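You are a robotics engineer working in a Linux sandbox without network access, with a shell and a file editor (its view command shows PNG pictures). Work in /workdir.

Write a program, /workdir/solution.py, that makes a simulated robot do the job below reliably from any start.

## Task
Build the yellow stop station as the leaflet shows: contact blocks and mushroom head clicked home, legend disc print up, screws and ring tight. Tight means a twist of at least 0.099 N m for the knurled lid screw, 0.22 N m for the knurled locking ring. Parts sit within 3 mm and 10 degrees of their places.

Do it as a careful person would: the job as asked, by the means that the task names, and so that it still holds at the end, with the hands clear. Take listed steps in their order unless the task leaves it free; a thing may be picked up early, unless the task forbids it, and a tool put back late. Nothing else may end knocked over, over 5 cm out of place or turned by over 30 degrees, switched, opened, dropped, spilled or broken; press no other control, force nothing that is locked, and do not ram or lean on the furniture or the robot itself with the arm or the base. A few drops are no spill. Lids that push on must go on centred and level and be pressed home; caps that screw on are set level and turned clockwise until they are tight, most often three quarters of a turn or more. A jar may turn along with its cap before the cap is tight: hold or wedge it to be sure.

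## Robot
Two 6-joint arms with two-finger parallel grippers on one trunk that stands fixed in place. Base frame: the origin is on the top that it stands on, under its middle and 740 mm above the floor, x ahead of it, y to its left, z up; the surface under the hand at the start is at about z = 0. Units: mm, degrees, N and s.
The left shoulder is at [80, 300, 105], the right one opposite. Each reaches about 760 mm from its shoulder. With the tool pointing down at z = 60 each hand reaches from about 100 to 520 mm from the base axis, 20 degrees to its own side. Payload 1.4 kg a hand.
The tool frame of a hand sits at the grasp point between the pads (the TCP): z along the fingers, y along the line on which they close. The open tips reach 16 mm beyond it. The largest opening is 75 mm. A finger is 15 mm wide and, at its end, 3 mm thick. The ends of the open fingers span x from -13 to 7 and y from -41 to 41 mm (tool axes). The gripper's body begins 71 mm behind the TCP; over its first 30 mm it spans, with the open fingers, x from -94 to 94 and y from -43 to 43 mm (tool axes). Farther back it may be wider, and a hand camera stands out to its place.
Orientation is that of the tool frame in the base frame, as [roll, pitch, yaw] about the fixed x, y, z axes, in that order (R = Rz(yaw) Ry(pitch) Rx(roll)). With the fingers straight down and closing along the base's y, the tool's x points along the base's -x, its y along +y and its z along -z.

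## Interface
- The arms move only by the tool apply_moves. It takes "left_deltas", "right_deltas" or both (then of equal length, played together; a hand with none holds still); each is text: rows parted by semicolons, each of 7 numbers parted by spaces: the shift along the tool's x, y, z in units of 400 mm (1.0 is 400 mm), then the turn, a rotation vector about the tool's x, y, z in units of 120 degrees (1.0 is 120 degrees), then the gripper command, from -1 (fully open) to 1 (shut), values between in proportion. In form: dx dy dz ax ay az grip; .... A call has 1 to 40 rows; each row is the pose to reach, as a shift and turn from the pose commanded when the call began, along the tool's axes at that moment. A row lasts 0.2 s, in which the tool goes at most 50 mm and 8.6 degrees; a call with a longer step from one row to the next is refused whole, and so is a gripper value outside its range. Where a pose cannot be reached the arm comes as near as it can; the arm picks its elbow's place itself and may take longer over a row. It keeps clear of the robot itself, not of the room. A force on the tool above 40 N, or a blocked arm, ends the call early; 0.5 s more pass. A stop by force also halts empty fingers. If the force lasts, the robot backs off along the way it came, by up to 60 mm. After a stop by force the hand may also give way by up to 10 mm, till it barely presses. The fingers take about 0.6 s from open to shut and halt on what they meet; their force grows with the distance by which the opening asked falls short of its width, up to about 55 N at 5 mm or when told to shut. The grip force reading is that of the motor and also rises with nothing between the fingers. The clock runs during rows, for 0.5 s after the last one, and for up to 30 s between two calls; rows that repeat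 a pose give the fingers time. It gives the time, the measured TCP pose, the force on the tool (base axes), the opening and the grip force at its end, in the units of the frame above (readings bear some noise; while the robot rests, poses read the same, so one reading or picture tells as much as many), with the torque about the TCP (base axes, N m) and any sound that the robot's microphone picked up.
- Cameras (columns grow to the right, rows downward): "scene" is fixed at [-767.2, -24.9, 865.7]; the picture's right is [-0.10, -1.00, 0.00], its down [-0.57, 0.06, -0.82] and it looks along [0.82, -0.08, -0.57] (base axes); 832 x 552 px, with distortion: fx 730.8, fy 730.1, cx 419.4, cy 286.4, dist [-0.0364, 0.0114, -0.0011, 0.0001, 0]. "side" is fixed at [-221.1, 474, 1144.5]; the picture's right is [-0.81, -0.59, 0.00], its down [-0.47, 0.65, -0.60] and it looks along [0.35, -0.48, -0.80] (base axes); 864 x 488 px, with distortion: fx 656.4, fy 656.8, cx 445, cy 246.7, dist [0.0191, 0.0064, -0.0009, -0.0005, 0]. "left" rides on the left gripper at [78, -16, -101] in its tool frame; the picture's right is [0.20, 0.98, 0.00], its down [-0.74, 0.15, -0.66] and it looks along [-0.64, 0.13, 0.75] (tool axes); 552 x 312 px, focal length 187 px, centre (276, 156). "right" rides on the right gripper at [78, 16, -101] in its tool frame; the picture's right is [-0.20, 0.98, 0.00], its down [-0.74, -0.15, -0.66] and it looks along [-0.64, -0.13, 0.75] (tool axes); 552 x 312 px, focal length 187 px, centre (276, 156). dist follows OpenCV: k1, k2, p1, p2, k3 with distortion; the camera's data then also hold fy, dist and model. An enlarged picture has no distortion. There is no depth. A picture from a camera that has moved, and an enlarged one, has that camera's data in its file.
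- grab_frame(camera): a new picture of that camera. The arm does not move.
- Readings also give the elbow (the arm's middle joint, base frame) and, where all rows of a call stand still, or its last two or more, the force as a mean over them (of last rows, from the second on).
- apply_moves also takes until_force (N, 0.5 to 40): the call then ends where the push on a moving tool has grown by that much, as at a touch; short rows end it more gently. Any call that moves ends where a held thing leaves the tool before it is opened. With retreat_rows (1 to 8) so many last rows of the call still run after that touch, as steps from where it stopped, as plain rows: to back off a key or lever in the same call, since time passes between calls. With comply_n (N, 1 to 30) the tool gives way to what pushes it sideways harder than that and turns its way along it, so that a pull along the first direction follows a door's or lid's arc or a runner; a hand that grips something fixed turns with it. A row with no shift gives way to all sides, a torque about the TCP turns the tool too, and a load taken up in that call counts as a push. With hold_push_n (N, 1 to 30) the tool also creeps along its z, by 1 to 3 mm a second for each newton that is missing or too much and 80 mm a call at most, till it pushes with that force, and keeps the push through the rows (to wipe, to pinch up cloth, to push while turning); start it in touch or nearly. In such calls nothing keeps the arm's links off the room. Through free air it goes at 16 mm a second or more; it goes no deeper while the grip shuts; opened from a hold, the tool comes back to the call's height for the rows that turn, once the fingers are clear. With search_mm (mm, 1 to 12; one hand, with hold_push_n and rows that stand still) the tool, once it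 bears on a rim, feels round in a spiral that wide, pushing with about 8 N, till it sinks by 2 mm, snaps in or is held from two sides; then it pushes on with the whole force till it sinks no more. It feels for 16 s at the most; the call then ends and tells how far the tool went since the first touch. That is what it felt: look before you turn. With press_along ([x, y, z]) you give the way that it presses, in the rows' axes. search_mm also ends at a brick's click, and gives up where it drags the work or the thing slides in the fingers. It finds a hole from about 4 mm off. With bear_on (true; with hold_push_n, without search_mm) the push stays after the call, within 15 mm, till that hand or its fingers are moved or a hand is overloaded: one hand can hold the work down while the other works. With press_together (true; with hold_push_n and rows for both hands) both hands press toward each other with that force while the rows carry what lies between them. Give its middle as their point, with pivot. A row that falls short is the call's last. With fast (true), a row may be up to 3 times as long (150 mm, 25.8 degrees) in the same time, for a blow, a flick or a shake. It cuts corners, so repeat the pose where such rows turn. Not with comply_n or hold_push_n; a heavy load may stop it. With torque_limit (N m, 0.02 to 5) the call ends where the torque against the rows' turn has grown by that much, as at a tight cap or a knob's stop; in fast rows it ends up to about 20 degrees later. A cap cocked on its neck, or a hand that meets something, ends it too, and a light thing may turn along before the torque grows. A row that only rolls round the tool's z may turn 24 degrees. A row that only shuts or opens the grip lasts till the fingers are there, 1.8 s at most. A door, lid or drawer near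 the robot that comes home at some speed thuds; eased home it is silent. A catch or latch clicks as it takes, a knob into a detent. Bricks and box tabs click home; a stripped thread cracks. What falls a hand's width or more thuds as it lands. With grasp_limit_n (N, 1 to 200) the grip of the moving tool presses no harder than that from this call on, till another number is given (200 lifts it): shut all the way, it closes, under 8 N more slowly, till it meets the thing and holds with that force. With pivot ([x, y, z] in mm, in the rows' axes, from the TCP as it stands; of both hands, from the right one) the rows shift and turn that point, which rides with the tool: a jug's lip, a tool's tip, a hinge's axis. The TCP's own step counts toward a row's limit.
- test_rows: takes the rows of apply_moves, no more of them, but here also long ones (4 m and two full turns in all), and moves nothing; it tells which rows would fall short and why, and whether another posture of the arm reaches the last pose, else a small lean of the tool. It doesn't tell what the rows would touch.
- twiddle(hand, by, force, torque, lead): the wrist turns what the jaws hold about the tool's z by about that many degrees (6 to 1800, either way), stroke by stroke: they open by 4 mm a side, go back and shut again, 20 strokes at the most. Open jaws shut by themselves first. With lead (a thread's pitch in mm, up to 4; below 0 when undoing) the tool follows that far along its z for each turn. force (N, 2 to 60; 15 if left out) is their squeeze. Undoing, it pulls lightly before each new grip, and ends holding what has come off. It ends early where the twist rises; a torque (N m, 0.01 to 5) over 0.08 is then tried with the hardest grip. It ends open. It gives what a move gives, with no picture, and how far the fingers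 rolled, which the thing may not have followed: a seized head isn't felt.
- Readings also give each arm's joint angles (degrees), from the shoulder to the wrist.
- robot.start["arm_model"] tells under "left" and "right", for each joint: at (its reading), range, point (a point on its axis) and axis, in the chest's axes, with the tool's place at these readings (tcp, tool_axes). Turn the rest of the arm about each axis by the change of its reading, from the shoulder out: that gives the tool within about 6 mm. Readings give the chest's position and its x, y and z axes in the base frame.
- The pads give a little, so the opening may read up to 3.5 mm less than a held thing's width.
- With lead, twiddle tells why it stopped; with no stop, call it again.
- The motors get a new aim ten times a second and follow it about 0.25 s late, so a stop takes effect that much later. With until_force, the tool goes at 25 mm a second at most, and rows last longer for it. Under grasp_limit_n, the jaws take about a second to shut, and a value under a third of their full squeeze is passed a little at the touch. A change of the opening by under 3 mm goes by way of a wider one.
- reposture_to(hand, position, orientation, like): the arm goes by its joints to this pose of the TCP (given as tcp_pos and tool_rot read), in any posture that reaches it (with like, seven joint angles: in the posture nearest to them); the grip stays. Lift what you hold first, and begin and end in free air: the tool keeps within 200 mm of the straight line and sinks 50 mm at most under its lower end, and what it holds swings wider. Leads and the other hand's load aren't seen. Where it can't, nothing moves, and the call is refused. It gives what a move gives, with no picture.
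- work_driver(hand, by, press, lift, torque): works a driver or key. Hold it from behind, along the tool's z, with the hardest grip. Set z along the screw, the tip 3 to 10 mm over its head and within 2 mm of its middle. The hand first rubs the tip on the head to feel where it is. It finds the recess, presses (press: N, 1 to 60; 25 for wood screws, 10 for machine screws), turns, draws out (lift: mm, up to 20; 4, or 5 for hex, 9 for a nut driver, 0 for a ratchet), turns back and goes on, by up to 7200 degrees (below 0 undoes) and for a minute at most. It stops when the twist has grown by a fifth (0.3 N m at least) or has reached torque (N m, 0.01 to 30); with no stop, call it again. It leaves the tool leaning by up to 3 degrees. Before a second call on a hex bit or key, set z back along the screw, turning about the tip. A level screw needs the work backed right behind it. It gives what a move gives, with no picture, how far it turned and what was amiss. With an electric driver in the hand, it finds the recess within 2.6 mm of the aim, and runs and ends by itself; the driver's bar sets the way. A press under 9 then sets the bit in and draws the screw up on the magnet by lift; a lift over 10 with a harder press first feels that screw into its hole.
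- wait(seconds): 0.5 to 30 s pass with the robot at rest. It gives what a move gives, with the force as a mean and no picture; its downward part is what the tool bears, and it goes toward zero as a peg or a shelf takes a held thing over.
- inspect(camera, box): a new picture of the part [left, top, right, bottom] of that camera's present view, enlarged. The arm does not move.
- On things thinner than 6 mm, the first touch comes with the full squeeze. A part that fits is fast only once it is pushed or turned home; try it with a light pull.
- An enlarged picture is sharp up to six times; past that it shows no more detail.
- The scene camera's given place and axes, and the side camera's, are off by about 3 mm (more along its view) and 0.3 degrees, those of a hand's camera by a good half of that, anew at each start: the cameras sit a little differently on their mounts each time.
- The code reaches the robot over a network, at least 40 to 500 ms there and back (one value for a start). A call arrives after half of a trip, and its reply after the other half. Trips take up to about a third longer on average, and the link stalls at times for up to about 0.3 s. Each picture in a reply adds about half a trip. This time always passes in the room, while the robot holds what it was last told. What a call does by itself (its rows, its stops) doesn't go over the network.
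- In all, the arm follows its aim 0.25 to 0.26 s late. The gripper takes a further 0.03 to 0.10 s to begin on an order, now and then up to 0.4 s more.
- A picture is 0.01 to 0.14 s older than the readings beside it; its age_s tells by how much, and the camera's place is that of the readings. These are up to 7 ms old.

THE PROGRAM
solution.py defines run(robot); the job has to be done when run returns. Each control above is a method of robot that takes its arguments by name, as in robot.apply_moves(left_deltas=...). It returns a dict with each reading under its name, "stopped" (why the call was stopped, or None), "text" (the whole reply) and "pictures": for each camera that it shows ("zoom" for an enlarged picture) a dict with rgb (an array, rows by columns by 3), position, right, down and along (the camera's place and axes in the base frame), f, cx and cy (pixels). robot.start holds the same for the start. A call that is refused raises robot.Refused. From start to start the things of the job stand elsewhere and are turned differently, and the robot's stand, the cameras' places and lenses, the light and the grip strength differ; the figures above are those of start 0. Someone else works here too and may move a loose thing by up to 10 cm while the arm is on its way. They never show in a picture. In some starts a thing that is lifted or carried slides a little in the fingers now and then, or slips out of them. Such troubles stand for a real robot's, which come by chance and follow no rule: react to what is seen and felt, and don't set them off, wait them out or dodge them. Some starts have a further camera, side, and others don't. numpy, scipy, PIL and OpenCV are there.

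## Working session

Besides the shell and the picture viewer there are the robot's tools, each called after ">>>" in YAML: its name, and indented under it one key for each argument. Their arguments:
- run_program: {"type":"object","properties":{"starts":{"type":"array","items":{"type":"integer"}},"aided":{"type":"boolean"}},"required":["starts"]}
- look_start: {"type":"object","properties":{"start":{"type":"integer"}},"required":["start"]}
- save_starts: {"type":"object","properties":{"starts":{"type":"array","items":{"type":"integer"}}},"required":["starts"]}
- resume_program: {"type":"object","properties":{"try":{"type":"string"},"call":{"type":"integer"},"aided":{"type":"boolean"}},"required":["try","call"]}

Start 0 reads:
clock: 0.0
left_tcp_pos: [307.9, 295.7, 180.3]
left_tool_rot: [-179.4, 29.2, -179.9]
left_contact_force: [0.4, 1.1, -0.1]
left_ft_torque: [0.01, -0.01, 0.02]
left_finger_gap: 75.0
left_grasp_force: 0.0
left_joint angles: [0.7, -21.2, 0.0, 111.1, 61.0, 89.8, 0.7]
left_elbow: [-15.7, 297.8, 351.2]
right_tcp_pos: [399.5, -295.4, 127.1]
right_tool_rot: [179.7, -1.2, 179.7]
right_contact_force: [0.9, 0.0, 1.0]
right_ft_torque: [0.02, 0.03, 0.01]
right_finger_gap: 75.0
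right_grasp_force: 0.1
right_joint angles: [0.5, 26.4, 0.0, 71.7, 83.1, 89.7, 0.8]
right_elbow: [198.1, -299.8, 338.8]
chest position: [0.0, -0.0, 105.1]
chest axes: [[1.0, 0.0, 0.0], [0.0, 1.0, 0.0], [0.0, 0.0, 1.0]]
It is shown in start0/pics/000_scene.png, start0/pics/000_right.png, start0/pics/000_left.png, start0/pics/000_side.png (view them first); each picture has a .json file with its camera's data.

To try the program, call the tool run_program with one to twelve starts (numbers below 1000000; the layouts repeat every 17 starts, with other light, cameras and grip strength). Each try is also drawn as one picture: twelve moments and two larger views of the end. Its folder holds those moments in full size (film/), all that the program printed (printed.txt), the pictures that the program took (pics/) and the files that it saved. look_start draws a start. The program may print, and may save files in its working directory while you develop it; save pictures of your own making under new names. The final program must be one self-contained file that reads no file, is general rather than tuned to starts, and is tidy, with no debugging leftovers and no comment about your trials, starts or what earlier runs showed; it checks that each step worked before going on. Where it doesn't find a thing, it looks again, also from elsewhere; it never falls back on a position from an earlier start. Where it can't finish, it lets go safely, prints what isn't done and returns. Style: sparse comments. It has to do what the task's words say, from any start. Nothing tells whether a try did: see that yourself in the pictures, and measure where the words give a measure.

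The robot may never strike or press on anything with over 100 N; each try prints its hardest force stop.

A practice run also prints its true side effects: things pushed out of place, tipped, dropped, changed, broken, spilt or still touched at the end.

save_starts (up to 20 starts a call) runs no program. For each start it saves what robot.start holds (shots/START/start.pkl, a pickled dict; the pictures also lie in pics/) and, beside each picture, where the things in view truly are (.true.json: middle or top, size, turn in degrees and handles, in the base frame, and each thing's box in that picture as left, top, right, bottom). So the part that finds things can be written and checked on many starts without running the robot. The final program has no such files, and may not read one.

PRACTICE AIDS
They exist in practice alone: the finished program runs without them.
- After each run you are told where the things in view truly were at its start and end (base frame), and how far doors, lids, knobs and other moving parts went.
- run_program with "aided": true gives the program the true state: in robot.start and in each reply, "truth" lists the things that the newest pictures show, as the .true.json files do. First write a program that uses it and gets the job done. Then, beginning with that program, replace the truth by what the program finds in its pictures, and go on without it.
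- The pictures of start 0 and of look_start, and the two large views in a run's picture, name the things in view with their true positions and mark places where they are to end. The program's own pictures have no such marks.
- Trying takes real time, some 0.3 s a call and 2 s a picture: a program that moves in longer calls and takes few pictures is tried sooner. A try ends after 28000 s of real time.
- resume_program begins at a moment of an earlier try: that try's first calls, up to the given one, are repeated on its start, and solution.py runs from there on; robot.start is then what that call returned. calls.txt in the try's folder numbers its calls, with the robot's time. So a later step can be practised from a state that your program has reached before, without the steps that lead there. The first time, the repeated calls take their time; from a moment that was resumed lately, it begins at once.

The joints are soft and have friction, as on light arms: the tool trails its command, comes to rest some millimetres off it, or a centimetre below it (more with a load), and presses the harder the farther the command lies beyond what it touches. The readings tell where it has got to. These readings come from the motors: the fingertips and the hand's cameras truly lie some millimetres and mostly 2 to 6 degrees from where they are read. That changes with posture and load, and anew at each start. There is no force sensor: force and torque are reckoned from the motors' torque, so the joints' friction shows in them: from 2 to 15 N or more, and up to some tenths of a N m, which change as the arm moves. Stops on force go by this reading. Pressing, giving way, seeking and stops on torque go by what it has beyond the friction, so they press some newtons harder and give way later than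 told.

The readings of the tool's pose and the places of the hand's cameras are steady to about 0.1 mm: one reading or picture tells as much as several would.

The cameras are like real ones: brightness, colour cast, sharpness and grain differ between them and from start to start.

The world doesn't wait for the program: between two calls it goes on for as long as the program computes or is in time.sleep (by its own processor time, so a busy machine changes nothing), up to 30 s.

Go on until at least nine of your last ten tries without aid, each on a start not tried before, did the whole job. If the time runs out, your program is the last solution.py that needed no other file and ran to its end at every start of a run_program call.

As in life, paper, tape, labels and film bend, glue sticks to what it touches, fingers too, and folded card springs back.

```bash
cd /workdir; ls -laR . | head -60; nproc; free -g; python3 -c "import cv2, scipy, numpy; print(cv2.__version__, scipy.__version__, numpy.__version__)"; python3 --version
```

```text
.:
total 16
drwxr-xr-x  4 agent agent 4096 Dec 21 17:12 .
drwxr-xr-x 22 root  root  4096 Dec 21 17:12 ..
drwxr-xr-x  2 agent agent 4096 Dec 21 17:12 pics
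drwxr-xr-x  3 agent agent 4096 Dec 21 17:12 start0

./pics:
total 8
drwxr-xr-x 2 agent agent 4096 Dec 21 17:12 .
drwxr-xr-x 4 agent agent 4096 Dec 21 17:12 ..

./start0:
total 12
drwxr-xr-x 3 agent agent 4096 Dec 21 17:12 .
drwxr-xr-x 4 agent agent 4096 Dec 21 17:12 ..
drwxr-xr-x 2 agent agent 4096 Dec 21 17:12 pics

./start0/pics:
total 1520
drwxr-xr-x 2 agent agent   4096 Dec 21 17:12 .
drwxr-xr-x 3 agent agent   4096 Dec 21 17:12 ..
-rw-r--r-- 1 agent agent    196 Jan  1  1970 000_left.json
-rw-r--r-- 1 agent agent 205742 Jan  1  1970 000_left.png
-rw-r--r-- 1 agent agent    196 Jan  1  1970 000_right.json
-rw-r--r-- 1 agent agent 219221 Jan  1  1970 000_right.png
-rw-r--r-- 1 agent agent    274 Jan  1  1970 000_scene.json
-rw-r--r-- 1 agent agent 557111 Jan  1  1970 000_scene.png
-rw-r--r-- 1 agent agent    276 Jan  1  1970 000_side.json
-rw-r--r-- 1 agent agent 536956 Jan  1  1970 000_side.png
2
               total        used        free      shared  buff/cache   available
Mem:               3           0           3           0           0           3
Swap:              0           0           0
4.12.0 1.16.1 2.3.5
Python 3.13.15
```

View /workdir/start0/pics/000_scene.png

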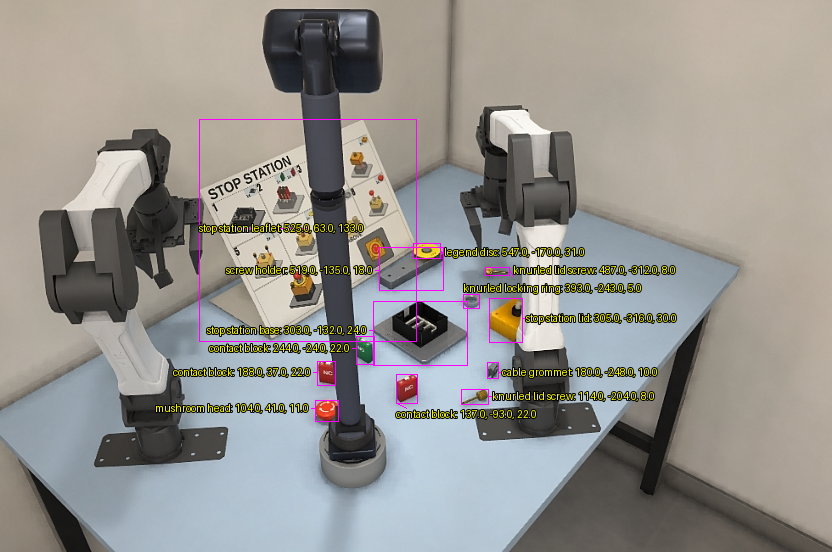

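View /workdir/start0/pics/000_side.png

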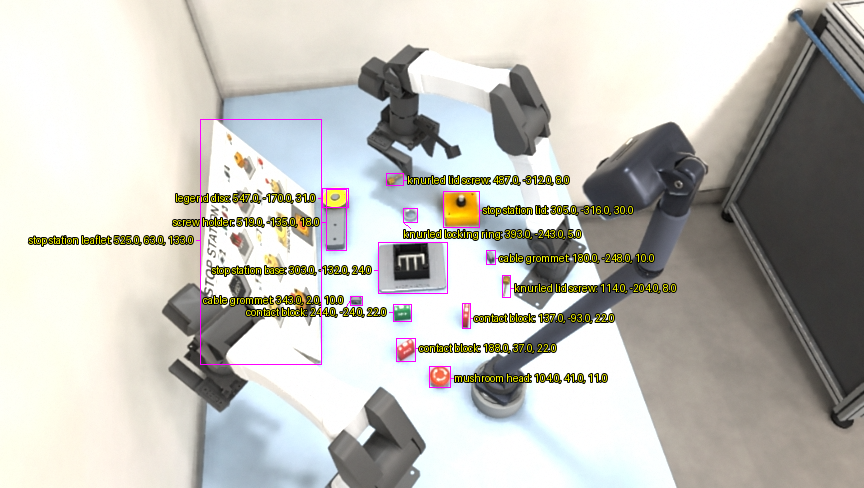

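View /workdir/start0/pics/000_left.png

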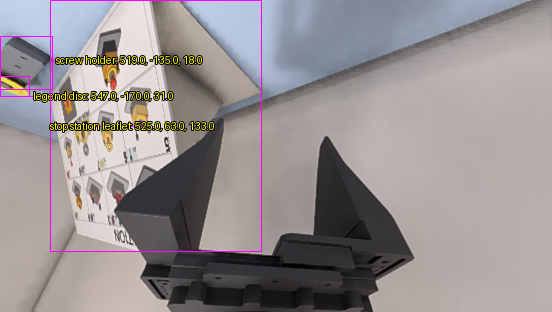

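View /workdir/start0/pics/000_right.png

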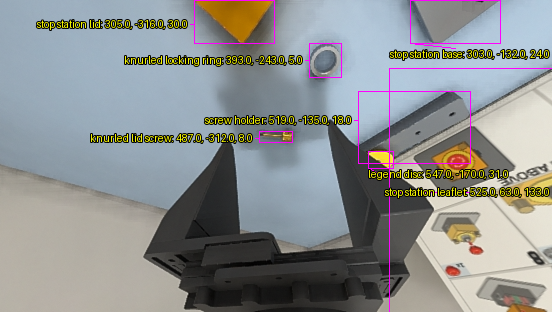

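>>> save_starts:
  starts: [0,1,2,3,4,5,6,7,8,9,10,11,12,13,14,15,16]

```text
shots/0: start.pkl, pics/000_scene.true.json, pics/000_right.true.json, pics/000_left.true.json, pics/000_side.true.json
shots/1: start.pkl, pics/000_scene.true.json, pics/000_right.true.json, pics/000_left.true.json, pics/000_side.true.json
shots/2: start.pkl, pics/000_scene.true.json, pics/000_right.true.json, pics/000_left.true.json, pics/000_side.true.json
shots/3: start.pkl, pics/000_scene.true.json, pics/000_right.true.json, pics/000_left.true.json, pics/000_side.true.json
shots/4: start.pkl, pics/000_scene.true.json, pics/000_right.true.json, pics/000_left.true.json, pics/000_side.true.json
shots/5: start.pkl, pics/000_scene.true.json, pics/000_right.true.json, pics/000_left.true.json, pics/000_side.true.json
shots/6: start.pkl, pics/000_scene.true.json, pics/000_right.true.json, pics/000_left.true.json, pics/000_side.true.json
shots/7: start.pkl, pics/000_scene.true.json, pics/000_right.true.json, pics/000_left.true.json, pics/000_side.true.json
shots/8: start.pkl, pics/000_scene.true.json, pics/000_right.true.json, pics/000_left.true.json, pics/000_side.true.json
shots/9: start.pkl, pics/000_scene.true.json, pics/000_right.true.json, pics/000_left.true.json, pics/000_side.true.json
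shots/10: start.pkl, pics/000_scene.true.json, pics/000_right.true.json, pics/000_left.true.json, pics/000_side.true.json
shots/11: start.pkl, pics/000_scene.true.json, pics/000_right.true.json, pics/000_left.true.json, pics/000_side.true.json
shots/12: start.pkl, pics/000_scene.true.json, pics/000_right.true.json, pics/000_left.true.json, pics/000_side.true.json
shots/13: start.pkl, pics/000_scene.true.json, pics/000_right.true.json, pics/000_left.true.json, pics/000_side.true.json
shots/14: start.pkl, pics/000_scene.true.json, pics/000_right.true.json, pics/000_left.true.json, pics/000_side.true.json
shots/15: start.pkl, pics/000_scene.true.json, pics/000_right.true.json, pics/000_left.true.json, pics/000_side.true.json
shots/16: start.pkl, pics/000_scene.true.json, pics/000_right.true.json, pics/000_left.true.json, pics/000_side.true.json
```

```bash
cd /workdir; cat start0/pics/*.json; ls -R shots | head -40; cat shots/0/pics/*scene*.true.json
```

```text
{"position": [190.2, 280.3, 230.7], "right": [-0.1727, 0.9789, -0.1092], "down": [0.3264, 0.1614, 0.9313], "along": [0.9293, 0.1252, -0.3474], "f": 187.3, "cx": 276.0, "cy": 156.0, "age_s": 0.017}{"position": [324.3, -279.6, 229.1], "right": [0.2093, 0.9779, -0.0004], "down": [0.7515, -0.1605, 0.64], "along": [0.6256, -0.1343, -0.7685], "f": 187.3, "cx": 276.0, "cy": 156.0, "age_s": 0.019}{"position": [-767.2, -24.9, 865.7], "right": [-0.097, -0.9953, 0.0], "down": [-0.5684, 0.0554, -0.8209], "along": [0.817, -0.0796, -0.5711], "f": 730.8, "cx": 419.4, "cy": 286.4, "fy": 730.1, "dist": [-0.0364, 0.0114, -0.0011, 0.0001, 0], "model": "radial", "age_s": 0.049}{"position": [-221.1, 474.0, 1144.5], "right": [-0.8093, -0.5874, 0.0], "down": [-0.4714, 0.6495, -0.5966], "along": [0.3504, -0.4828, -0.8026], "f": 656.4, "cx":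 445.0, "cy": 246.7, "fy": 656.8, "dist": [0.0191, 0.0064, -0.0009, -0.0005, 0], "model": "radial", "age_s": 0.04}shots:
0
1
10
11
12
13
14
15
16
2
3
4
5
6
7
8
9

shots/0:
pics
start.pkl

shots/0/pics:
000_left.json
000_left.png
000_left.true.json
000_right.json
000_right.png
000_right.true.json
000_scene.json
000_scene.png
000_scene.true.json
000_side.json
000_side.png
000_side.true.json

shots/1:
pics
start.pkl
{"time_s": 0.0, "things": [{"name": "stop station base", "centre": [303.0, -132.0, 24.0], "size": [140.0, 120.0, 48.0], "yaw": -140.0, "tilt": 0, "foot_top_z": [0.0, 48.0], "box": [373, 301, 467, 365]}, {"name": "cable grommet", "centre": [180.0, -248.0, 10.0], "size": [15.0, 21.0, 20.0], "yaw": 58.0, "tilt": 0, "foot_top_z": [0.0, 20.0], "box": [487, 362, 498, 378]}, {"name": "cable grommet", "centre": [343.0, 2.0, 10.0], "size": [15.0, 21.0, 20.0], "yaw": 125.0, "tilt": 0, "foot_top_z": [0.0, 20.0]}, {"name": "stop station lid", "centre": [305.0, -316.0, 30.0], "size": [74.0, 72.0, 60.0], "yaw": -141.0, "tilt": 0, "foot_top_z": [0.0, 60.0], "box": [489, 298, 522, 342]}, {"name": "legend disc", "centre": [547.0, -170.0, 31.0], "size": [57.0, 57.0, 2.0], "yaw": -50.0, "tilt": 0, "foot_top_z": [30.0, 32.0], "box": [413, 243, 440, 258]}, {"name": "contact block", "centre": [188.0, 37.0, 22.0], "size": [12.0, 34.0, 44.0], "yaw": -18.0, "tilt": 0, "foot_top_z": [0.0, 44.0], "box": [317, 361, 335, 385]}, {"name": "contact block", "centre": [244.0, -24.0, 22.0], "size": [12.0, 34.0, 44.0], "yaw": -46.0, "tilt": 0, "foot_top_z": [0.0, 44.0], "box": [356, 336, 374, 364]}, {"name": "contact block", "centre": [137.0, -93.0, 22.0], "size": [12.0, 34.0, 44.0], "yaw": 30.0, "tilt": 0, "foot_top_z": [0.0, 44.0], "box": [396, 374, 417, 403]}, {"name": "knurled lid screw", "centre":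 [114.0, -204.0, 8.0], "size": [16.0, 16.0, 48.0], "yaw": 25.0, "tilt": 90, "foot_top_z": [0.0, 16.0], "box": [461, 389, 488, 404]}, {"name": "knurled lid screw", "centre": [487.0, -312.0, 8.0], "size": [16.0, 16.0, 48.0], "yaw": 166.0, "tilt": 90, "foot_top_z": [0.0, 16.0], "box": [485, 267, 509, 275]}, {"name": "knurled locking ring", "centre": [393.0, -243.0, 5.0], "size": [31.0, 31.0, 10.0], "yaw": 101.0, "tilt": 0, "foot_top_z": [0.0, 10.0], "box": [463, 294, 479, 308]}, {"name": "mushroom head", "centre": [104.0, 41.0, 11.0], "size": [39.0, 39.0, 21.0], "yaw": -49.0, "tilt": 0, "foot_top_z": [0.0, 21.0], "box": [315, 400, 338, 421]}, {"name": "screw holder", "centre": [519.0, -135.0, 18.0], "size": [160.0, 40.0, 35.0], "yaw": -50.0, "tilt": 0, "foot_top_z": [0.0, 35.0], "box": [379, 247, 443, 290]}, {"name": "stop station leaflet", "centre": [525.0, 63.0, 133.0], "size": [420.0, 193.0, 265.0], "yaw": -45.0, "tilt": 0, "foot_top_z": [0.0, 265.0], "box": [199, 119, 416, 341]}]}
```

```bash
cd /workdir; cat > show.py <<'EOF'
import json,glob,sys,pickle
for s in range(17):
    d=json.load(open(f'shots/{s}/pics/000_scene.true.json'))
    print('---',s)
    for t in d['things']:
        print('  ',t['name'],t['centre'],t['size'],t['yaw'],t['tilt'],t.get('box'),{k:v for k,v in t.items() if k not in('name','centre','size','yaw','tilt','box','foot_top_z')})
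EOF
python3 show.py; python3 -c "
import pickle
d=pickle.load(open('shots/0/start.pkl','rb'))
for k,v in d.items():
    if k!='pictures': print(k,v)
for k,v in d['pictures'].items(): print(k,{a:(b if a!='rgb' else b.shape) for a,b in v.items()})
"
```

```text
--- 0
   stop station base [303.0, -132.0, 24.0] [140.0, 120.0, 48.0] -140.0 0 [373, 301, 467, 365] {}
   cable grommet [180.0, -248.0, 10.0] [15.0, 21.0, 20.0] 58.0 0 [487, 362, 498, 378] {}
   cable grommet [343.0, 2.0, 10.0] [15.0, 21.0, 20.0] 125.0 0 None {}
   stop station lid [305.0, -316.0, 30.0] [74.0, 72.0, 60.0] -141.0 0 [489, 298, 522, 342] {}
   legend disc [547.0, -170.0, 31.0] [57.0, 57.0, 2.0] -50.0 0 [413, 243, 440, 258] {}
   contact block [188.0, 37.0, 22.0] [12.0, 34.0, 44.0] -18.0 0 [317, 361, 335, 385] {}
   contact block [244.0, -24.0, 22.0] [12.0, 34.0, 44.0] -46.0 0 [356, 336, 374, 364] {}
   contact block [137.0, -93.0, 22.0] [12.0, 34.0, 44.0] 30.0 0 [396, 374, 417, 403] {}
   knurled lid screw [114.0, -204.0, 8.0] [16.0, 16.0, 48.0] 25.0 90 [461, 389, 488, 404] {}
   knurled lid screw [487.0, -312.0, 8.0] [16.0, 16.0, 48.0] 166.0 90 [485, 267, 509, 275] {}
   knurled locking ring [393.0, -243.0, 5.0] [31.0, 31.0, 10.0] 101.0 0 [463, 294, 479, 308] {}
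   mushroom head [104.0, 41.0, 11.0] [39.0, 39.0, 21.0] -49.0 0 [315, 400, 338, 421] {}
   screw holder [519.0, -135.0, 18.0] [160.0, 40.0, 35.0] -50.0 0 [379, 247, 443, 290] {}
   stop station leaflet [525.0, 63.0, 133.0] [420.0, 193.0, 265.0] -45.0 0 [199, 119, 416, 341] {}
--- 1
   stop station base [392.0, -185.0, 24.0] [140.0, 120.0, 48.0] -45.0 0 [407, 291, 511, 371] {}
   cable grommet [581.0, -196.0, 10.0] [15.0, 21.0, 20.0] 150.0 0 [421, 247, 434, 260] {}
   cable grommet [208.0, -38.0, 10.0] [15.0, 21.0, 20.0] 84.0 0 [402, 432, 414, 455] {}
   stop station lid [525.0, -410.0, 30.0] [74.0, 72.0, 60.0] -124.0 0 [526, 224, 575, 269] {}
   legend disc [599.0, -309.0, 31.0] [57.0, 57.0, 2.0] -46.0 0 [467, 218, 493, 236] {}
   contact block [513.0, -127.0, 22.0] [12.0, 34.0, 44.0] -154.0 0 [391, 267, 412, 297] {}
   contact block [324.0, -86.0, 22.0] [12.0, 34.0, 44.0] -11.0 0 [402, 354, 427, 381] {}
   contact block [281.0, -386.0, 22.0] [12.0, 34.0, 44.0] -140.0 0 None {}
   knurled lid screw [442.0, -325.0, 8.0] [16.0, 16.0, 48.0] -145.0 90 [516, 280, 536, 301] {}
   knurled locking ring [234.0, -251.0, 5.0] [31.0, 31.0, 10.0] -129.0 0 [532, 381, 544, 397] {}
   mushroom head [138.0, -163.0, 11.0] [39.0, 39.0, 21.0] 139.0 0 None {}
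   screw holder [568.0, -277.0, 18.0] [160.0, 40.0, 35.0] -46.0 0 [444, 223, 495, 282] {}
   stop station leaflet [546.0, 38.0, 133.0] [420.0, 193.0, 265.0] -45.0 0 [142, 92, 410, 409] {}
--- 2
   stop station base [330.0, -224.0, 24.0] [140.0, 120.0, 48.0] -124.0 0 [291, 316, 407, 403] {}
   cable grommet [426.0, -382.0, 10.0] [15.0, 21.0, 20.0] -119.0 0 [347, 263, 359, 280] {}
   cable grommet [281.0, -94.0, 10.0] [15.0, 21.0, 20.0] -173.0 0 [316, 420, 331, 442] {}
   stop station lid [202.0, -393.0, 30.0] [74.0, 72.0, 60.0] -73.0 0 [449, 286, 504, 341] {}
   legend disc [576.0, -313.0, 31.0] [57.0, 57.0, 2.0] -31.0 0 [237, 246, 272, 269] {}
   contact block [217.0, -32.0, 22.0] [12.0, 34.0, 44.0] -173.0 0 [324, 463, 348, 504] {}
   contact block [113.0, -76.0, 22.0] [12.0, 34.0, 44.0] -55.0 0 [412, 479, 441, 507] {}
   contact block [183.0, -122.0, 22.0] [12.0, 34.0, 44.0] -115.0 0 [385, 423, 408, 463] {}
   knurled lid screw [240.0, -154.0, 8.0] [16.0, 16.0, 48.0] 156.0 90 [356, 405, 389, 427] {}
   knurled lid screw [453.0, -477.0, 8.0] [16.0, 16.0, 48.0] 23.0 90 [368, 225, 377, 246] {}
   knurled locking ring [617.0, -460.0, 5.0] [31.0, 31.0, 10.0] -3.0 0 [282, 207, 300, 223] {}
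   mushroom head [157.0, -244.0, 11.0] [39.0, 39.0, 21.0] -30.0 0 [444, 378, 472, 403] {}
   stop station leaflet [471.0, 21.0, 133.0] [420.0, 193.0, 265.0] -41.0 0 [44, 200, 259, 576] {}
--- 3
   stop station base [380.0, -214.0, 24.0] [140.0, 120.0, 48.0] 47.0 0 [379, 267, 470, 330] {}
   cable grommet [440.0, -133.0, 10.0] [15.0, 21.0, 20.0] -3.0 0 [377, 273, 388, 283] {}
   cable grommet [239.0, -36.0, 10.0] [15.0, 21.0, 20.0] 127.0 0 [326, 346, 338, 361] {}
   stop station lid [459.0, -444.0, 30.0] [74.0, 72.0, 60.0] 30.0 0 [512, 240, 560, 284] {}
   legend disc [576.0, -224.0, 31.0] [57.0, 57.0, 2.0] -57.0 0 [409, 218, 436, 235] {}
   contact block [323.0, 17.0, 22.0] [12.0, 34.0, 44.0] -90.0 0 [299, 304, 308, 332] {}
   contact block [230.0, -163.0, 22.0] [12.0, 34.0, 44.0] 19.0 0 [392, 337, 413, 361] {}
   contact block [291.0, -38.0, 22.0] [12.0, 34.0, 44.0] 157.0 0 [323, 317, 344, 340] {}
   knurled lid screw [443.0, -54.0, 8.0] [16.0, 16.0, 48.0] 10.0 90 [330, 274, 355, 282] {}
   knurled lid screw [303.0, -128.0, 8.0] [16.0, 16.0, 48.0] -99.0 90 [376, 317, 385, 338] {}
   knurled locking ring [608.0, -407.0, 5.0] [31.0, 31.0, 10.0] 108.0 0 None {}
   mushroom head [70.0, -77.0, 11.0] [39.0, 39.0, 21.0] -7.0 0 [344, 415, 368, 436] {}
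   screw holder [551.0, -186.0, 18.0] [160.0, 40.0, 35.0] -57.0 0 [370, 223, 440, 264] {}
   stop station leaflet [563.0, 18.0, 133.0] [420.0, 193.0, 265.0] -46.0 0 [184, 90, 409, 311] {}
--- 4
   stop station base [367.0, -121.0, 24.0] [140.0, 120.0, 48.0] -129.0 0 [280, 265, 380, 342] {}
   cable grommet [190.0, 2.0, 10.0] [15.0, 21.0, 20.0] 159.0 0 [355, 409, 373, 429] {}
   cable grommet [182.0, -50.0, 10.0] [15.0, 21.0, 20.0] 105.0 0 [384, 387, 401, 404] {}
   stop station lid [224.0, -216.0, 30.0] [74.0, 72.0, 60.0] 15.0 0 [409, 274, 472, 336] {}
   legend disc [590.0, -229.0, 31.0] [57.0, 57.0, 2.0] -26.0 0 [259, 181, 292, 204] {}
   contact block [87.0, 70.0, 22.0] [12.0, 34.0, 44.0] -44.0 0 [375, 487, 405, 512] {}
   contact block [264.0, -42.0, 22.0] [12.0, 34.0, 44.0] 40.0 0 [338, 348, 350, 382] {}
   contact block [384.0, -244.0, 22.0] [12.0, 34.0, 44.0] -48.0 0 [360, 234, 382, 256] {}
   knurled lid screw [319.0, -476.0, 8.0] [16.0, 16.0, 48.0] 154.0 90 [470, 186, 496, 200] {}
   knurled lid screw [408.0, -357.0, 8.0] [16.0, 16.0, 48.0] -87.0 90 [392, 201, 418, 216] {}
   knurled locking ring [537.0, -454.0, 5.0] [31.0, 31.0, 10.0] 114.0 0 [374, 144, 389, 158] {}
   mushroom head [266.0, 26.0, 11.0] [39.0, 39.0, 21.0] -131.0 0 [296, 386, 324, 414] {}
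   screw holder [549.0, -209.0, 18.0] [160.0, 40.0, 35.0] -26.0 0 [264, 187, 312, 255] {}
   stop station leaflet [520.0, 67.0, 133.0] [420.0, 193.0, 265.0] -44.0 0 [26, 104, 238, 464] {}
--- 5
   stop station base [369.0, -103.0, 24.0] [140.0, 120.0, 48.0] 18.0 0 [218, 249, 329, 346] {}
   cable grommet [267.0, -332.0, 10.0] [15.0, 21.0, 20.0] -17.0 0 [430, 297, 445, 310] {}
   cable grommet [50.0, -81.0, 10.0] [15.0, 21.0, 20.0] 106.0 0 [303, 478, 319, 501] {}
   stop station lid [342.0, -461.0, 30.0] [74.0, 72.0, 60.0] -66.0 0 [465, 212, 511, 275] {}
   legend disc [600.0, -345.0, 31.0] [57.0, 57.0, 2.0] -70.0 0 [362, 137, 394, 160] {}
   contact block [249.0, -194.0, 22.0] [12.0, 34.0, 44.0] -146.0 0 [340, 319, 364, 353] {}
   contact block [211.0, -81.0, 22.0] [12.0, 34.0, 44.0] 135.0 0 [266, 366, 295, 396] {}
   contact block [372.0, -286.0, 22.0] [12.0, 34.0, 44.0] -13.0 0 [375, 245, 398, 269] {}
   knurled lid screw [461.0, -515.0, 8.0] [16.0, 16.0, 48.0] -41.0 90 [486, 184, 512, 196] {}
   knurled lid screw [460.0, -216.0, 8.0] [16.0, 16.0, 48.0] 156.0 90 [313, 227, 344, 238] {}
   knurled locking ring [574.0, -495.0, 5.0] [31.0, 31.0, 10.0] 13.0 0 [454, 141, 472, 157] {}
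   mushroom head [223.0, 45.0, 11.0] [39.0, 39.0, 21.0] -158.0 0 [174, 389, 204, 417] {}
   stop station leaflet [570.0, 11.0, 133.0] [420.0, 193.0, 265.0] -42.0 0 [-12, 5, 291, 275] {}
--- 6
   stop station base [282.0, -148.0, 24.0] [140.0, 120.0, 48.0] -47.0 0 [331, 286, 423, 374] {}
   cable grommet [426.0, -131.0, 10.0] [15.0, 21.0, 20.0] -138.0 0 [289, 292, 299, 310] {}
   cable grommet [73.0, 40.0, 10.0] [15.0, 21.0, 20.0] -117.0 0 [435, 477, 451, 498] {}
   stop station lid [370.0, -382.0, 30.0] [74.0, 72.0, 60.0] 141.0 0 [370, 188, 423, 238] {}
   legend disc [489.0, -288.0, 31.0] [57.0, 57.0, 2.0] -54.0 0 [296, 207, 328, 230] {}
   contact block [140.0, -12.0, 22.0] [12.0, 34.0, 44.0] 168.0 0 [404, 414, 427, 448] {}
   contact block [126.0, -217.0, 22.0] [12.0, 34.0, 44.0] -128.0 0 [475, 312, 493, 344] {}
   contact block [168.0, -300.0, 22.0] [12.0, 34.0, 44.0] -10.0 0 [470, 267, 490, 297] {}
   knurled lid screw [565.0, -245.0, 8.0] [16.0, 16.0, 48.0] -116.0 90 [258, 221, 276, 241] {}
   knurled lid screw [655.0, -213.0, 8.0] [16.0, 16.0, 48.0] 44.0 90 [208, 212, 219, 221] {}
   knurled locking ring [288.0, -296.0, 5.0] [31.0, 31.0, 10.0] -63.0 0 [406, 255, 425, 273] {}
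   mushroom head [104.0, -117.0, 11.0] [39.0, 39.0, 21.0] -147.0 0 [458, 373, 484, 398] {}
   screw holder [462.0, -252.0, 18.0] [160.0, 40.0, 35.0] -54.0 0 [302, 213, 330, 285] {}
   stop station leaflet [493.0, 14.0, 133.0] [420.0, 193.0, 265.0] -46.0 0 [104, 142, 290, 470] {}
--- 7
   stop station base [329.0, -306.0, 24.0] [140.0, 120.0, 48.0] 177.0 0 [387, 260, 490, 338] {}
   cable grommet [365.0, -156.0, 10.0] [15.0, 21.0, 20.0] -105.0 0 [370, 345, 385, 362] {}
   cable grommet [433.0, -88.0, 10.0] [15.0, 21.0, 20.0] 9.0 0 [312, 360, 324, 379] {}
   stop station lid [403.0, -493.0, 30.0] [74.0, 72.0, 60.0] -110.0 0 [419, 187, 474, 237] {}
   legend disc [606.0, -383.0, 31.0] [57.0, 57.0, 2.0] -24.0 0 [307, 199, 334, 220] {}
   contact block [495.0, -258.0, 22.0] [12.0, 34.0, 44.0] -38.0 0 [328, 265, 351, 291] {}
   contact block [294.0, -139.0, 22.0] [12.0, 34.0, 44.0] -64.0 0 [402, 364, 424, 385] {}
   contact block [140.0, -3.0, 22.0] [12.0, 34.0, 44.0] 143.0 0 [456, 480, 485, 510] {}
   knurled lid screw [561.0, -231.0, 8.0] [16.0, 16.0, 48.0] 151.0 90 [285, 274, 312, 291] {}
   knurled lid screw [510.0, -154.0, 8.0] [16.0, 16.0, 48.0] 109.0 90 [284, 316, 314, 327] {}
   knurled locking ring [535.0, -467.0, 5.0] [31.0, 31.0, 10.0] -167.0 0 None {}
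   mushroom head [285.0, -59.0, 11.0] [39.0, 39.0, 21.0] -49.0 0 [380, 409, 408, 435] {}
   screw holder [565.0, -365.0, 18.0] [160.0, 40.0, 35.0] -24.0 0 [306, 205, 371, 263] {}
   stop station leaflet [582.0, -1.0, 133.0] [420.0, 193.0, 265.0] -45.0 0 [107, 169, 296, 498] {}
--- 8
   stop station base [282.0, 74.0, 24.0] [140.0, 120.0, 48.0] -121.0 0 [424, 349, 492, 403] {}
   cable grommet [378.0, 215.0, 10.0] [15.0, 21.0, 20.0] 171.0 0 [344, 380, 357, 394] {}
   cable grommet [398.0, 95.0, 10.0] [15.0, 21.0, 20.0] 49.0 0 None {}
   stop station lid [443.0, -248.0, 30.0] [74.0, 72.0, 60.0] -46.0 0 [481, 263, 516, 297] {}
   legend disc [432.0, -126.0, 31.0] [57.0, 57.0, 2.0] -93.0 0 [449, 290, 477, 304] {}
   contact block [186.0, 219.0, 22.0] [12.0, 34.0, 44.0] -171.0 0 None {}
   contact block [470.0, 376.0, 22.0] [12.0, 34.0, 44.0] -21.0 0 [231, 384, 255, 410] {}
   contact block [312.0, 265.0, 22.0] [12.0, 34.0, 44.0] -54.0 0 [340, 401, 363, 425] {}
   knurled lid screw [165.0, -100.0, 8.0] [16.0, 16.0, 48.0] 100.0 90 [543, 359, 569, 373] {}
   knurled lid screw [340.0, -133.0, 8.0] [16.0, 16.0, 48.0] 110.0 90 [485, 316, 509, 326] {}
   knurled locking ring [326.0, -227.0, 5.0] [31.0, 31.0, 10.0] -39.0 0 [526, 304, 541, 316] {}
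   mushroom head [427.0, 251.0, 11.0] [39.0, 39.0, 21.0] -13.0 0 [306, 372, 329, 391] {}
   screw holder [434.0, -81.0, 18.0] [160.0, 40.0, 35.0] -93.0 0 [413, 293, 481, 334] {}
   stop station leaflet [584.0, 120.0, 133.0] [420.0, 193.0, 265.0] -87.0 0 [198, 167, 430, 391] {}
--- 9
   stop station base [305.0, 83.0, 24.0] [140.0, 120.0, 48.0] 73.0 0 [412, 227, 505, 306] {}
   cable grommet [451.0, 148.0, 10.0] [15.0, 21.0, 20.0] 71.0 0 [487, 198, 499, 211] {}
   cable grommet [204.0, 317.0, 10.0] [15.0, 21.0, 20.0] -145.0 0 [326, 208, 340, 221] {}
   stop station lid [321.0, -208.0, 30.0] [74.0, 72.0, 60.0] -87.0 0 [558, 335, 600, 392] {}
   legend disc [453.0, -119.0, 31.0] [57.0, 57.0, 2.0] -85.0 0 [589, 271, 624, 299] {}
   contact block [204.0, 253.0, 22.0] [12.0, 34.0, 44.0] 163.0 0 [345, 216, 359, 245] {}
   contact block [288.0, 380.0, 22.0] [12.0, 34.0, 44.0] 149.0 0 [345, 159, 354, 186] {}
   contact block [186.0, -1.0, 22.0] [12.0, 34.0, 44.0] -28.0 0 [430, 312, 442, 344] {}
   knurled lid screw [440.0, 106.0, 8.0] [16.0, 16.0, 48.0] -76.0 90 [493, 213, 512, 232] {}
   knurled lid screw [155.0, -189.0, 8.0] [16.0, 16.0, 48.0] -28.0 90 [499, 413, 515, 446] {}
   knurled locking ring [343.0, -96.0, 5.0] [31.0, 31.0, 10.0] 64.0 0 [537, 310, 558, 330] {}
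   mushroom head [176.0, 378.0, 11.0] [39.0, 39.0, 21.0] 47.0 0 [297, 193, 312, 212] {}
   screw holder [448.0, -74.0, 18.0] [160.0, 40.0, 35.0] -85.0 0 [538, 243, 614, 309] {}
   stop station leaflet [610.0, 84.0, 133.0] [420.0, 193.0, 265.0] -89.0 0 [465, 6, 743, 277] {}
--- 10
   stop station base [400.0, -129.0, 24.0] [140.0, 120.0, 48.0] 72.0 0 [314, 287, 400, 339] {}
   cable grommet [239.0, -86.0, 10.0] [15.0, 21.0, 20.0] 14.0 0 [326, 358, 340, 372] {}
   cable grommet [305.0, -24.0, 10.0] [15.0, 21.0, 20.0] -150.0 0 [293, 337, 306, 351] {}
   stop station lid [382.0, -464.0, 30.0] [74.0, 72.0, 60.0] -145.0 0 [504, 289, 559, 332] {}
   legend disc [601.0, -388.0, 31.0] [57.0, 57.0, 2.0] -60.0 0 [481, 245, 491, 257] {}
   contact block [210.0, -11.0, 22.0] [12.0, 34.0, 44.0] -47.0 0 [278, 358, 298, 387] {}
   contact block [79.0, -131.0, 22.0] [12.0, 34.0, 44.0] 149.0 0 [346, 407, 369, 436] {}
   contact block [323.0, -232.0, 22.0] [12.0, 34.0, 44.0] 159.0 0 [404, 319, 424, 342] {}
   knurled lid screw [451.0, -273.0, 8.0] [16.0, 16.0, 48.0] -18.0 90 [419, 295, 442, 303] {}
   knurled lid screw [580.0, -193.0, 8.0] [16.0, 16.0, 48.0] 66.0 90 [384, 259, 396, 273] {}
   knurled locking ring [356.0, -341.0, 5.0] [31.0, 31.0, 10.0] 23.0 0 None {}
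   mushroom head [273.0, -284.0, 11.0] [39.0, 39.0, 21.0] 80.0 0 [433, 340, 443, 358] {}
   screw holder [578.0, -349.0, 18.0] [160.0, 40.0, 35.0] -60.0 0 [425, 250, 494, 282] {}
   stop station leaflet [606.0, -17.0, 133.0] [420.0, 193.0, 265.0] -45.0 0 [200, 120, 405, 324] {}
--- 11
   stop station base [403.0, -191.0, 24.0] [140.0, 120.0, 48.0] 134.0 0 [389, 302, 493, 374] {}
   cable grommet [353.0, -16.0, 10.0] [15.0, 21.0, 20.0] 43.0 0 [328, 349, 342, 366] {}
   cable grommet [334.0, -247.0, 10.0] [15.0, 21.0, 20.0] 132.0 0 [473, 352, 487, 369] {}
   stop station lid [300.0, -324.0, 30.0] [74.0, 72.0, 60.0] -174.0 0 [503, 346, 532, 397] {}
   legend disc [616.0, -300.0, 31.0] [57.0, 57.0, 2.0] -44.0 0 [482, 246, 503, 263] {}
   contact block [204.0, -299.0, 22.0] [12.0, 34.0, 44.0] -143.0 0 [516, 403, 525, 429] {}
   contact block [307.0, -106.0, 22.0] [12.0, 34.0, 44.0] -49.0 0 [381, 354, 402, 387] {}
   contact block [236.0, -263.0, 22.0] [12.0, 34.0, 44.0] -148.0 0 [488, 382, 513, 415] {}
   knurled lid screw [217.0, -199.0, 8.0] [16.0, 16.0, 48.0] -45.0 90 [445, 407, 475, 429] {}
   knurled lid screw [538.0, -345.0, 8.0] [16.0, 16.0, 48.0] 61.0 90 [512, 276, 525, 294] {}
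   knurled locking ring [467.0, -300.0, 5.0] [31.0, 31.0, 10.0] 164.0 0 [490, 304, 509, 320] {}
   mushroom head [188.0, 41.0, 11.0] [39.0, 39.0, 21.0] 78.0 0 [289, 423, 303, 446] {}
   screw holder [584.0, -269.0, 18.0] [160.0, 40.0, 35.0] -44.0 0 [441, 251, 505, 299] {}
   stop station leaflet [508.0, 30.0, 133.0] [420.0, 193.0, 265.0] -43.0 0 [182, 125, 429, 379] {}
--- 12
   stop station base [288.0, -193.0, 24.0] [140.0, 120.0, 48.0] -47.0 0 [348, 284, 435, 357] {}
   cable grommet [217.0, -44.0, 10.0] [15.0, 21.0, 20.0] -117.0 0 [316, 351, 326, 366] {}
   cable grommet [115.0, 60.0, 10.0] [15.0, 21.0, 20.0] -80.0 0 [264, 407, 274, 421] {}
   stop station lid [279.0, -409.0, 30.0] [74.0, 72.0, 60.0] 149.0 0 [482, 280, 522, 326] {}
   legend disc [507.0, -387.0, 31.0] [57.0, 57.0, 2.0] -70.0 0 None {}
   contact block [290.0, -45.0, 22.0] [12.0, 34.0, 44.0] 75.0 0 [311, 312, 323, 338] {}
   contact block [303.0, -3.0, 22.0] [12.0, 34.0, 44.0] 27.0 0 [284, 311, 305, 335] {}
   contact block [89.0, -73.0, 22.0] [12.0, 34.0, 44.0] -69.0 0 [335, 397, 351, 425] {}
   knurled lid screw [204.0, -295.0, 8.0] [16.0, 16.0, 48.0] 125.0 90 [440, 334, 449, 344] {}
   knurled lid screw [339.0, -539.0, 8.0] [16.0, 16.0, 48.0] 152.0 90 [539, 268, 563, 278] {}
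   knurled locking ring [401.0, -126.0, 5.0] [31.0, 31.0, 10.0] 128.0 0 [343, 274, 359, 289] {}
   mushroom head [175.0, -73.0, 11.0] [39.0, 39.0, 21.0] 60.0 0 [328, 363, 349, 382] {}
   screw holder [492.0, -345.0, 18.0] [160.0, 40.0, 35.0] -70.0 0 [410, 231, 440, 257] {}
   stop station leaflet [490.0, 0.0, 133.0] [420.0, 193.0, 265.0] -45.0 0 [163, 100, 381, 333] {}
--- 13
   stop station base [361.0, -163.0, 24.0] [140.0, 120.0, 48.0] -136.0 0 [324, 308, 429, 381] {}
   cable grommet [321.0, -269.0, 10.0] [15.0, 21.0, 20.0] 150.0 0 [435, 346, 449, 360] {}
   cable grommet [214.0, -40.0, 10.0] [15.0, 21.0, 20.0] 160.0 0 [292, 404, 309, 420] {}
   stop station lid [224.0, -397.0, 30.0] [74.0, 72.0, 60.0] -14.0 0 [512, 360, 557, 414] {}
   legend disc [602.0, -250.0, 31.0] [57.0, 57.0, 2.0] -23.0 0 [399, 241, 419, 258] {}
   contact block [212.0, -157.0, 22.0] [12.0, 34.0, 44.0] 71.0 0 [370, 386, 385, 420] {}
   contact block [281.0, -236.0, 22.0] [12.0, 34.0, 44.0] -122.0 0 [417, 351, 433, 383] {}
   contact block [408.0, -262.0, 22.0] [12.0, 34.0, 44.0] -121.0 0 [425, 301, 438, 331] {}
   knurled lid screw [690.0, -281.0, 8.0] [16.0, 16.0, 48.0] -57.0 90 [423, 233, 434, 242] {}
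   knurled lid screw [290.0, -316.0, 8.0] [16.0, 16.0, 48.0] -96.0 90 None {}
   knurled locking ring [509.0, -452.0, 5.0] [31.0, 31.0, 10.0] -37.0 0 [514, 274, 532, 288] {}
   mushroom head [294.0, 15.0, 11.0] [39.0, 39.0, 21.0] 88.0 0 [255, 365, 279, 387] {}
   screw holder [561.0, -233.0, 18.0] [160.0, 40.0, 35.0] -23.0 0 [384, 246, 423, 301] {}
   stop station leaflet [533.0, 42.0, 133.0] [420.0, 193.0, 265.0] -46.0 0 [119, 118, 375, 376] {}
--- 14
   stop station base [259.0, -305.0, 24.0] [140.0, 120.0, 48.0] -130.0 0 [405, 234, 501, 295] {}
   cable grommet [270.0, -12.0, 10.0] [15.0, 21.0, 20.0] -55.0 0 [353, 361, 368, 375] {}
   cable grommet [345.0, -13.0, 10.0] [15.0, 21.0, 20.0] 134.0 0 [311, 342, 327, 358] {}
   stop station lid [381.0, -372.0, 30.0] [74.0, 72.0, 60.0] -132.0 0 [385, 205, 435, 246] {}
   legend disc [524.0, -259.0, 31.0] [57.0, 57.0, 2.0] -32.0 0 [299, 220, 329, 237] {}
   contact block [368.0, -108.0, 22.0] [12.0, 34.0, 44.0] -14.0 0 [328, 289, 351, 320] {}
   contact block [370.0, -268.0, 22.0] [12.0, 34.0, 44.0] 35.0 0 [384, 239, 392, 267] {}
   contact block [229.0, -155.0, 22.0] [12.0, 34.0, 44.0] 169.0 0 [420, 297, 440, 330] {}
   knurled lid screw [604.0, -446.0, 8.0] [16.0, 16.0, 48.0] -56.0 90 [324, 182, 346, 190] {}
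   knurled lid screw [318.0, -183.0, 8.0] [16.0, 16.0, 48.0] -49.0 90 [376, 286, 405, 297] {}
   knurled locking ring [488.0, -480.0, 5.0] [31.0, 31.0, 10.0] -169.0 0 [382, 187, 396, 198] {}
   mushroom head [68.0, 92.0, 11.0] [39.0, 39.0, 21.0] 28.0 0 [442, 463, 474, 494] {}
   screw holder [486.0, -235.0, 18.0] [160.0, 40.0, 35.0] -32.0 0 [300, 224, 352, 280] {}
   stop station leaflet [603.0, -10.0, 133.0] [420.0, 193.0, 265.0] -45.0 0 [97, 108, 245, 412] {}
--- 15
   stop station base [378.0, -187.0, 24.0] [140.0, 120.0, 48.0] -45.0 0 [317, 332, 410, 409] {}
   cable grommet [547.0, -156.0, 10.0] [15.0, 21.0, 20.0] 147.0 0 [265, 317, 281, 332] {}
   cable grommet [410.0, -46.0, 10.0] [15.0, 21.0, 20.0] 10.0 0 [258, 398, 277, 421] {}
   stop station lid [417.0, -453.0, 30.0] [74.0, 72.0, 60.0] -19.0 0 [442, 249, 504, 301] {}
   legend disc [577.0, -294.0, 31.0] [57.0, 57.0, 2.0] -40.0 0 [313, 258, 350, 279] {}
   contact block [236.0, -14.0, 22.0] [12.0, 34.0, 44.0] 112.0 0 [319, 477, 353, 516] {}
   contact block [501.0, -129.0, 22.0] [12.0, 34.0, 44.0] -10.0 0 [262, 325, 290, 359] {}
   contact block [439.0, -90.0, 22.0] [12.0, 34.0, 44.0] 98.0 0 [267, 358, 294, 395] {}
   knurled lid screw [314.0, -106.0, 8.0] [16.0, 16.0, 48.0] 143.0 90 [332, 419, 371, 433] {}
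   knurled lid screw [733.0, -292.0, 8.0] [16.0, 16.0, 48.0] 148.0 90 [259, 240, 288, 250] {}
   knurled locking ring [536.0, -363.0, 5.0] [31.0, 31.0, 10.0] 159.0 0 [371, 266, 387, 281] {}
   mushroom head [344.0, -14.0, 11.0] [39.0, 39.0, 21.0] -171.0 0 [262, 434, 295, 463] {}
   screw holder [542.0, -265.0, 18.0] [160.0, 40.0, 35.0] -40.0 0 [318, 263, 346, 333] {}
   stop station leaflet [610.0, -31.0, 133.0] [420.0, 193.0, 265.0] -48.0 0 [8, 118, 273, 466] {}
--- 16
   stop station base [371.0, -143.0, 24.0] [140.0, 120.0, 48.0] -108.0 0 [336, 310, 438, 375] {}
   cable grommet [386.0, 10.0, 10.0] [15.0, 21.0, 20.0] -61.0 0 [285, 334, 298, 352] {}
   cable grommet [468.0, -243.0, 10.0] [15.0, 21.0, 20.0] 117.0 0 [437, 298, 449, 314] {}
   stop station lid [382.0, -406.0, 30.0] [74.0, 72.0, 60.0] 145.0 0 [559, 306, 579, 350] {}
   legend disc [617.0, -273.0, 31.0] [57.0, 57.0, 2.0] -40.0 0 [433, 246, 464, 261] {}
   contact block [288.0, -45.0, 22.0] [12.0, 34.0, 44.0] -22.0 0 [312, 359, 338, 389] {}
   contact block [187.0, 5.0, 22.0] [12.0, 34.0, 44.0] 68.0 0 [274, 404, 297, 445] {}
   contact block [155.0, -33.0, 22.0] [12.0, 34.0, 44.0] -142.0 0 [299, 419, 329, 459] {}
   knurled lid screw [453.0, -319.0, 8.0] [16.0, 16.0, 48.0] -56.0 90 [478, 303, 502, 320] {}
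   knurled lid screw [222.0, -83.0, 8.0] [16.0, 16.0, 48.0] -40.0 90 [339, 402, 369, 421] {}
   knurled locking ring [628.0, -394.0, 5.0] [31.0, 31.0, 10.0] 150.0 0 [500, 255, 504, 264] {}
   mushroom head [148.0, -137.0, 11.0] [39.0, 39.0, 21.0] -119.0 0 [380, 428, 410, 455] {}
   screw holder [582.0, -244.0, 18.0] [160.0, 40.0, 35.0] -40.0 0 [402, 250, 465, 299] {}
   stop station leaflet [549.0, 32.0, 133.0] [420.0, 193.0, 265.0] -46.0 0 [129, 118, 402, 359] {}
stopped None
text clock: 0.0
left_tcp_pos: [307.9, 295.7, 180.3]
left_tool_rot: [-179.4, 29.2, -179.9]
left_contact_force: [0.4, 1.1, -0.1]
left_ft_torque: [0.01, -0.01, 0.02]
left_finger_gap: 75.0
left_grasp_force: 0.0
left_joint angles: [0.7, -21.2, 0.0, 111.1, 61.0, 89.8, 0.7]
left_elbow: [-15.7, 297.8, 351.2]
right_tcp_pos: [399.5, -295.4, 127.1]
right_tool_rot: [179.7, -1.2, 179.7]
right_contact_force: [0.9, 0.0, 1.0]
right_ft_torque: [0.02, 0.03, 0.01]
right_finger_gap: 75.0
right_grasp_force: 0.1
right_joint angles: [0.5, 26.4, 0.0, 71.7, 83.1, 89.7, 0.8]
right_elbow: [198.1, -299.8, 338.8]
chest position: [0.0, -0.0, 105.1]
chest axes: [[1.0, 0.0, 0.0], [0.0, 1.0, 0.0], [0.0, 0.0, 1.0]]
clock 0.0
left_tcp_pos [307.9, 295.7, 180.3]
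left_tool_rot [-179.4, 29.2, -179.9]
left_contact_force [0.4, 1.1, -0.1]
left_ft_torque [0.01, -0.01, 0.02]
left_finger_gap 75.0
left_grasp_force 0.0
left_joint angles [0.7, -21.2, 0.0, 111.1, 61.0, 89.8, 0.7]
left_elbow [-15.7, 297.8, 351.2]
right_tcp_pos [399.5, -295.4, 127.1]
right_tool_rot [179.7, -1.2, 179.7]
right_contact_force [0.9, 0.0, 1.0]
right_ft_torque [0.02, 0.03, 0.01]
right_finger_gap 75.0
right_grasp_force 0.1
right_joint angles [0.5, 26.4, 0.0, 71.7, 83.1, 89.7, 0.8]
right_elbow [198.1, -299.8, 338.8]
chest position [0.0, -0.0, 105.1]
chest axes [[1.0, 0.0, 0.0], [0.0, 1.0, 0.0], [0.0, 0.0, 1.0]]
arm_model {'left': {'at': [0.74, -21.23, 0.0, 111.1, 60.95, 89.82, 0.71], 'range': [[-148.0, 173.0], [-88.0, 118.0], [0.0, 0.0], [2.0, 175.0], [-88.0, 88.0], [2.0, 178.0], [-118.0, 118.0]], 'point': [[60.0, 300.0, -40.9], [80.0, 299.7, 0.0], [80.0, 299.7, 0.0], [-15.6, 301.0, 246.1], [229.3, 297.8, 306.7], [299.8, 296.9, 261.3], [282.5, 297.0, 211.2]], 'axis': [[0.0, 0.0, -1.0], [0.0129, 0.9999, 0.0], [0.0, 0.0, 0.0], [0.0129, 0.9999, 0.0], [0.0129, 0.9999, 0.0], [0.8731, -0.0113, 0.4875], [-0.4874, 0.0095, 0.8731]], 'slides': [False, False, False, False, False, False, False], 'tcp': [308.0, 295.7, 75.4], 'tool_axes': [[-0.8732, -0.0011, -0.4874], [0.0037, 1.0, -0.0088], [0.4874, -0.0095, -0.8731]]}, 'right': {'at': [0.46, 26.44, 0.0, 71.65, 83.08, 89.65, 0.78], 'range': [[-148.0, 173.0], [-88.0, 118.0], [0.0, 0.0], [2.0, 175.0], [-88.0, 88.0], [2.0, 178.0], [-118.0, 118.0]], 'point': [[60.0, -300.0, -40.9], [80.0, -299.8, 0.0], [80.0, -299.8, 0.0], [197.6, -298.9, 236.4], [448.5, -296.8, 261.3], [486.5, -296.5, 186.5], [446.3, -296.7, 152.1]], 'axis': [[0.0, 0.0, 1.0], [-0.0081, 1.0, 0.0], [0.0, 0.0, 0.0], [-0.0081, 1.0, 0.0], [-0.0081, 1.0, 0.0], [-0.9998, -0.0081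, 0.0206], [-0.0206, 0.0059, -0.9998]], 'slides': [False, False, False, False, False, False, False], 'tcp': [399.6, -295.6, 22.0], 'tool_axes': [[-0.9998, 0.0055, 0.0206], [0.0056, 1.0, 0.0058], [-0.0206, 0.0059, -0.9998]]}}
scene {'position': array([-767.2,  -24.9,  865.7]), 'right': array([-0.097 , -0.9953,  0.    ]), 'down': array([-0.5684,  0.0554, -0.8209]), 'along': array([ 0.817 , -0.0796, -0.5711]), 'f': 730.8, 'cx': 419.4, 'cy': 286.4, 'fy': 730.1, 'dist': array([-0.0364,  0.0114, -0.0011,  0.0001,  0.    ]), 'model': 'radial', 'age_s': 0.049, 'rgb': (552, 832, 3)}
right {'position': array([ 324.3, -279.6,  229.1]), 'right': array([ 2.093e-01,  9.779e-01, -4.000e-04]), 'down': array([ 0.7515, -0.1605,  0.64  ]), 'along': array([ 0.6256, -0.1343, -0.7685]), 'f': 187.3, 'cx': 276.0, 'cy': 156.0, 'age_s': 0.019, 'rgb': (312, 552, 3)}
left {'position': array([190.2, 280.3, 230.7]), 'right': array([-0.1727,  0.9789, -0.1092]), 'down': array([0.3264, 0.1614, 0.9313]), 'along': array([ 0.9293,  0.1252, -0.3474]), 'f': 187.3, 'cx': 276.0, 'cy': 156.0, 'age_s': 0.017, 'rgb': (312, 552, 3)}
side {'position': array([-221.1,  474. , 1144.5]), 'right': array([-0.8093, -0.5874,  0.    ]), 'down': array([-0.4714,  0.6495, -0.5966]), 'along': array([ 0.3504, -0.4828, -0.8026]), 'f': 656.4, 'cx': 445.0, 'cy': 246.7, 'fy': 656.8, 'dist': array([ 0.0191,  0.0064, -0.0009, -0.0005,  0.    ]), 'model': 'radial', 'age_s': 0.04, 'rgb': (488, 864, 3)}
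```

```bash
cd /workdir; cat > solution.py <<'EOF'
import numpy as np
def run(robot):
    st=robot.start
    print(st.keys())
    tr=st.get('truth')
    print(tr)
    seen={}
    for cam in ('scene',):
        pass
    r=robot.inspect(camera='scene',box=[130,85,420,410])
    print(r['text']); print(r.keys()); print({k:(v if k!='rgb' else v.shape) for k,v in r['pictures']['zoom'].items()})
    print(r.get('truth'))
    r=robot.inspect(camera='scene',box=[150,150,290,290])
    r=robot.inspect(camera='scene',box=[250,90,390,230])
    r=robot.inspect(camera='scene',box=[200,250,340,390])
    r=robot.inspect(camera='scene',box=[280,190,420,330])
    r=robot.inspect(camera='scene',box=[390,260,530,390])
    r=robot.inspect(camera='scene',box=[440,200,580,310])
    r=robot.inspect(camera='right',box=[0,0,552,312])
    r=robot.inspect(camera='right',box=[230,110,322,162])
EOF
python3 -c "
from PIL import Image
ims=[Image.open(f'shots/{s}/pics/000_scene.png').resize((624,414)) for s in range(17)]
for k in range(2):
    W=Image.new('RGB',(624*3,414*3))
    for i,im in enumerate(ims[k*9:k*9+9]): W.paste(im,(624*(i%3),414*(i//3)))
    W.save(f'/tmp/m{k}.png')
"
```

```text
(no output)
```

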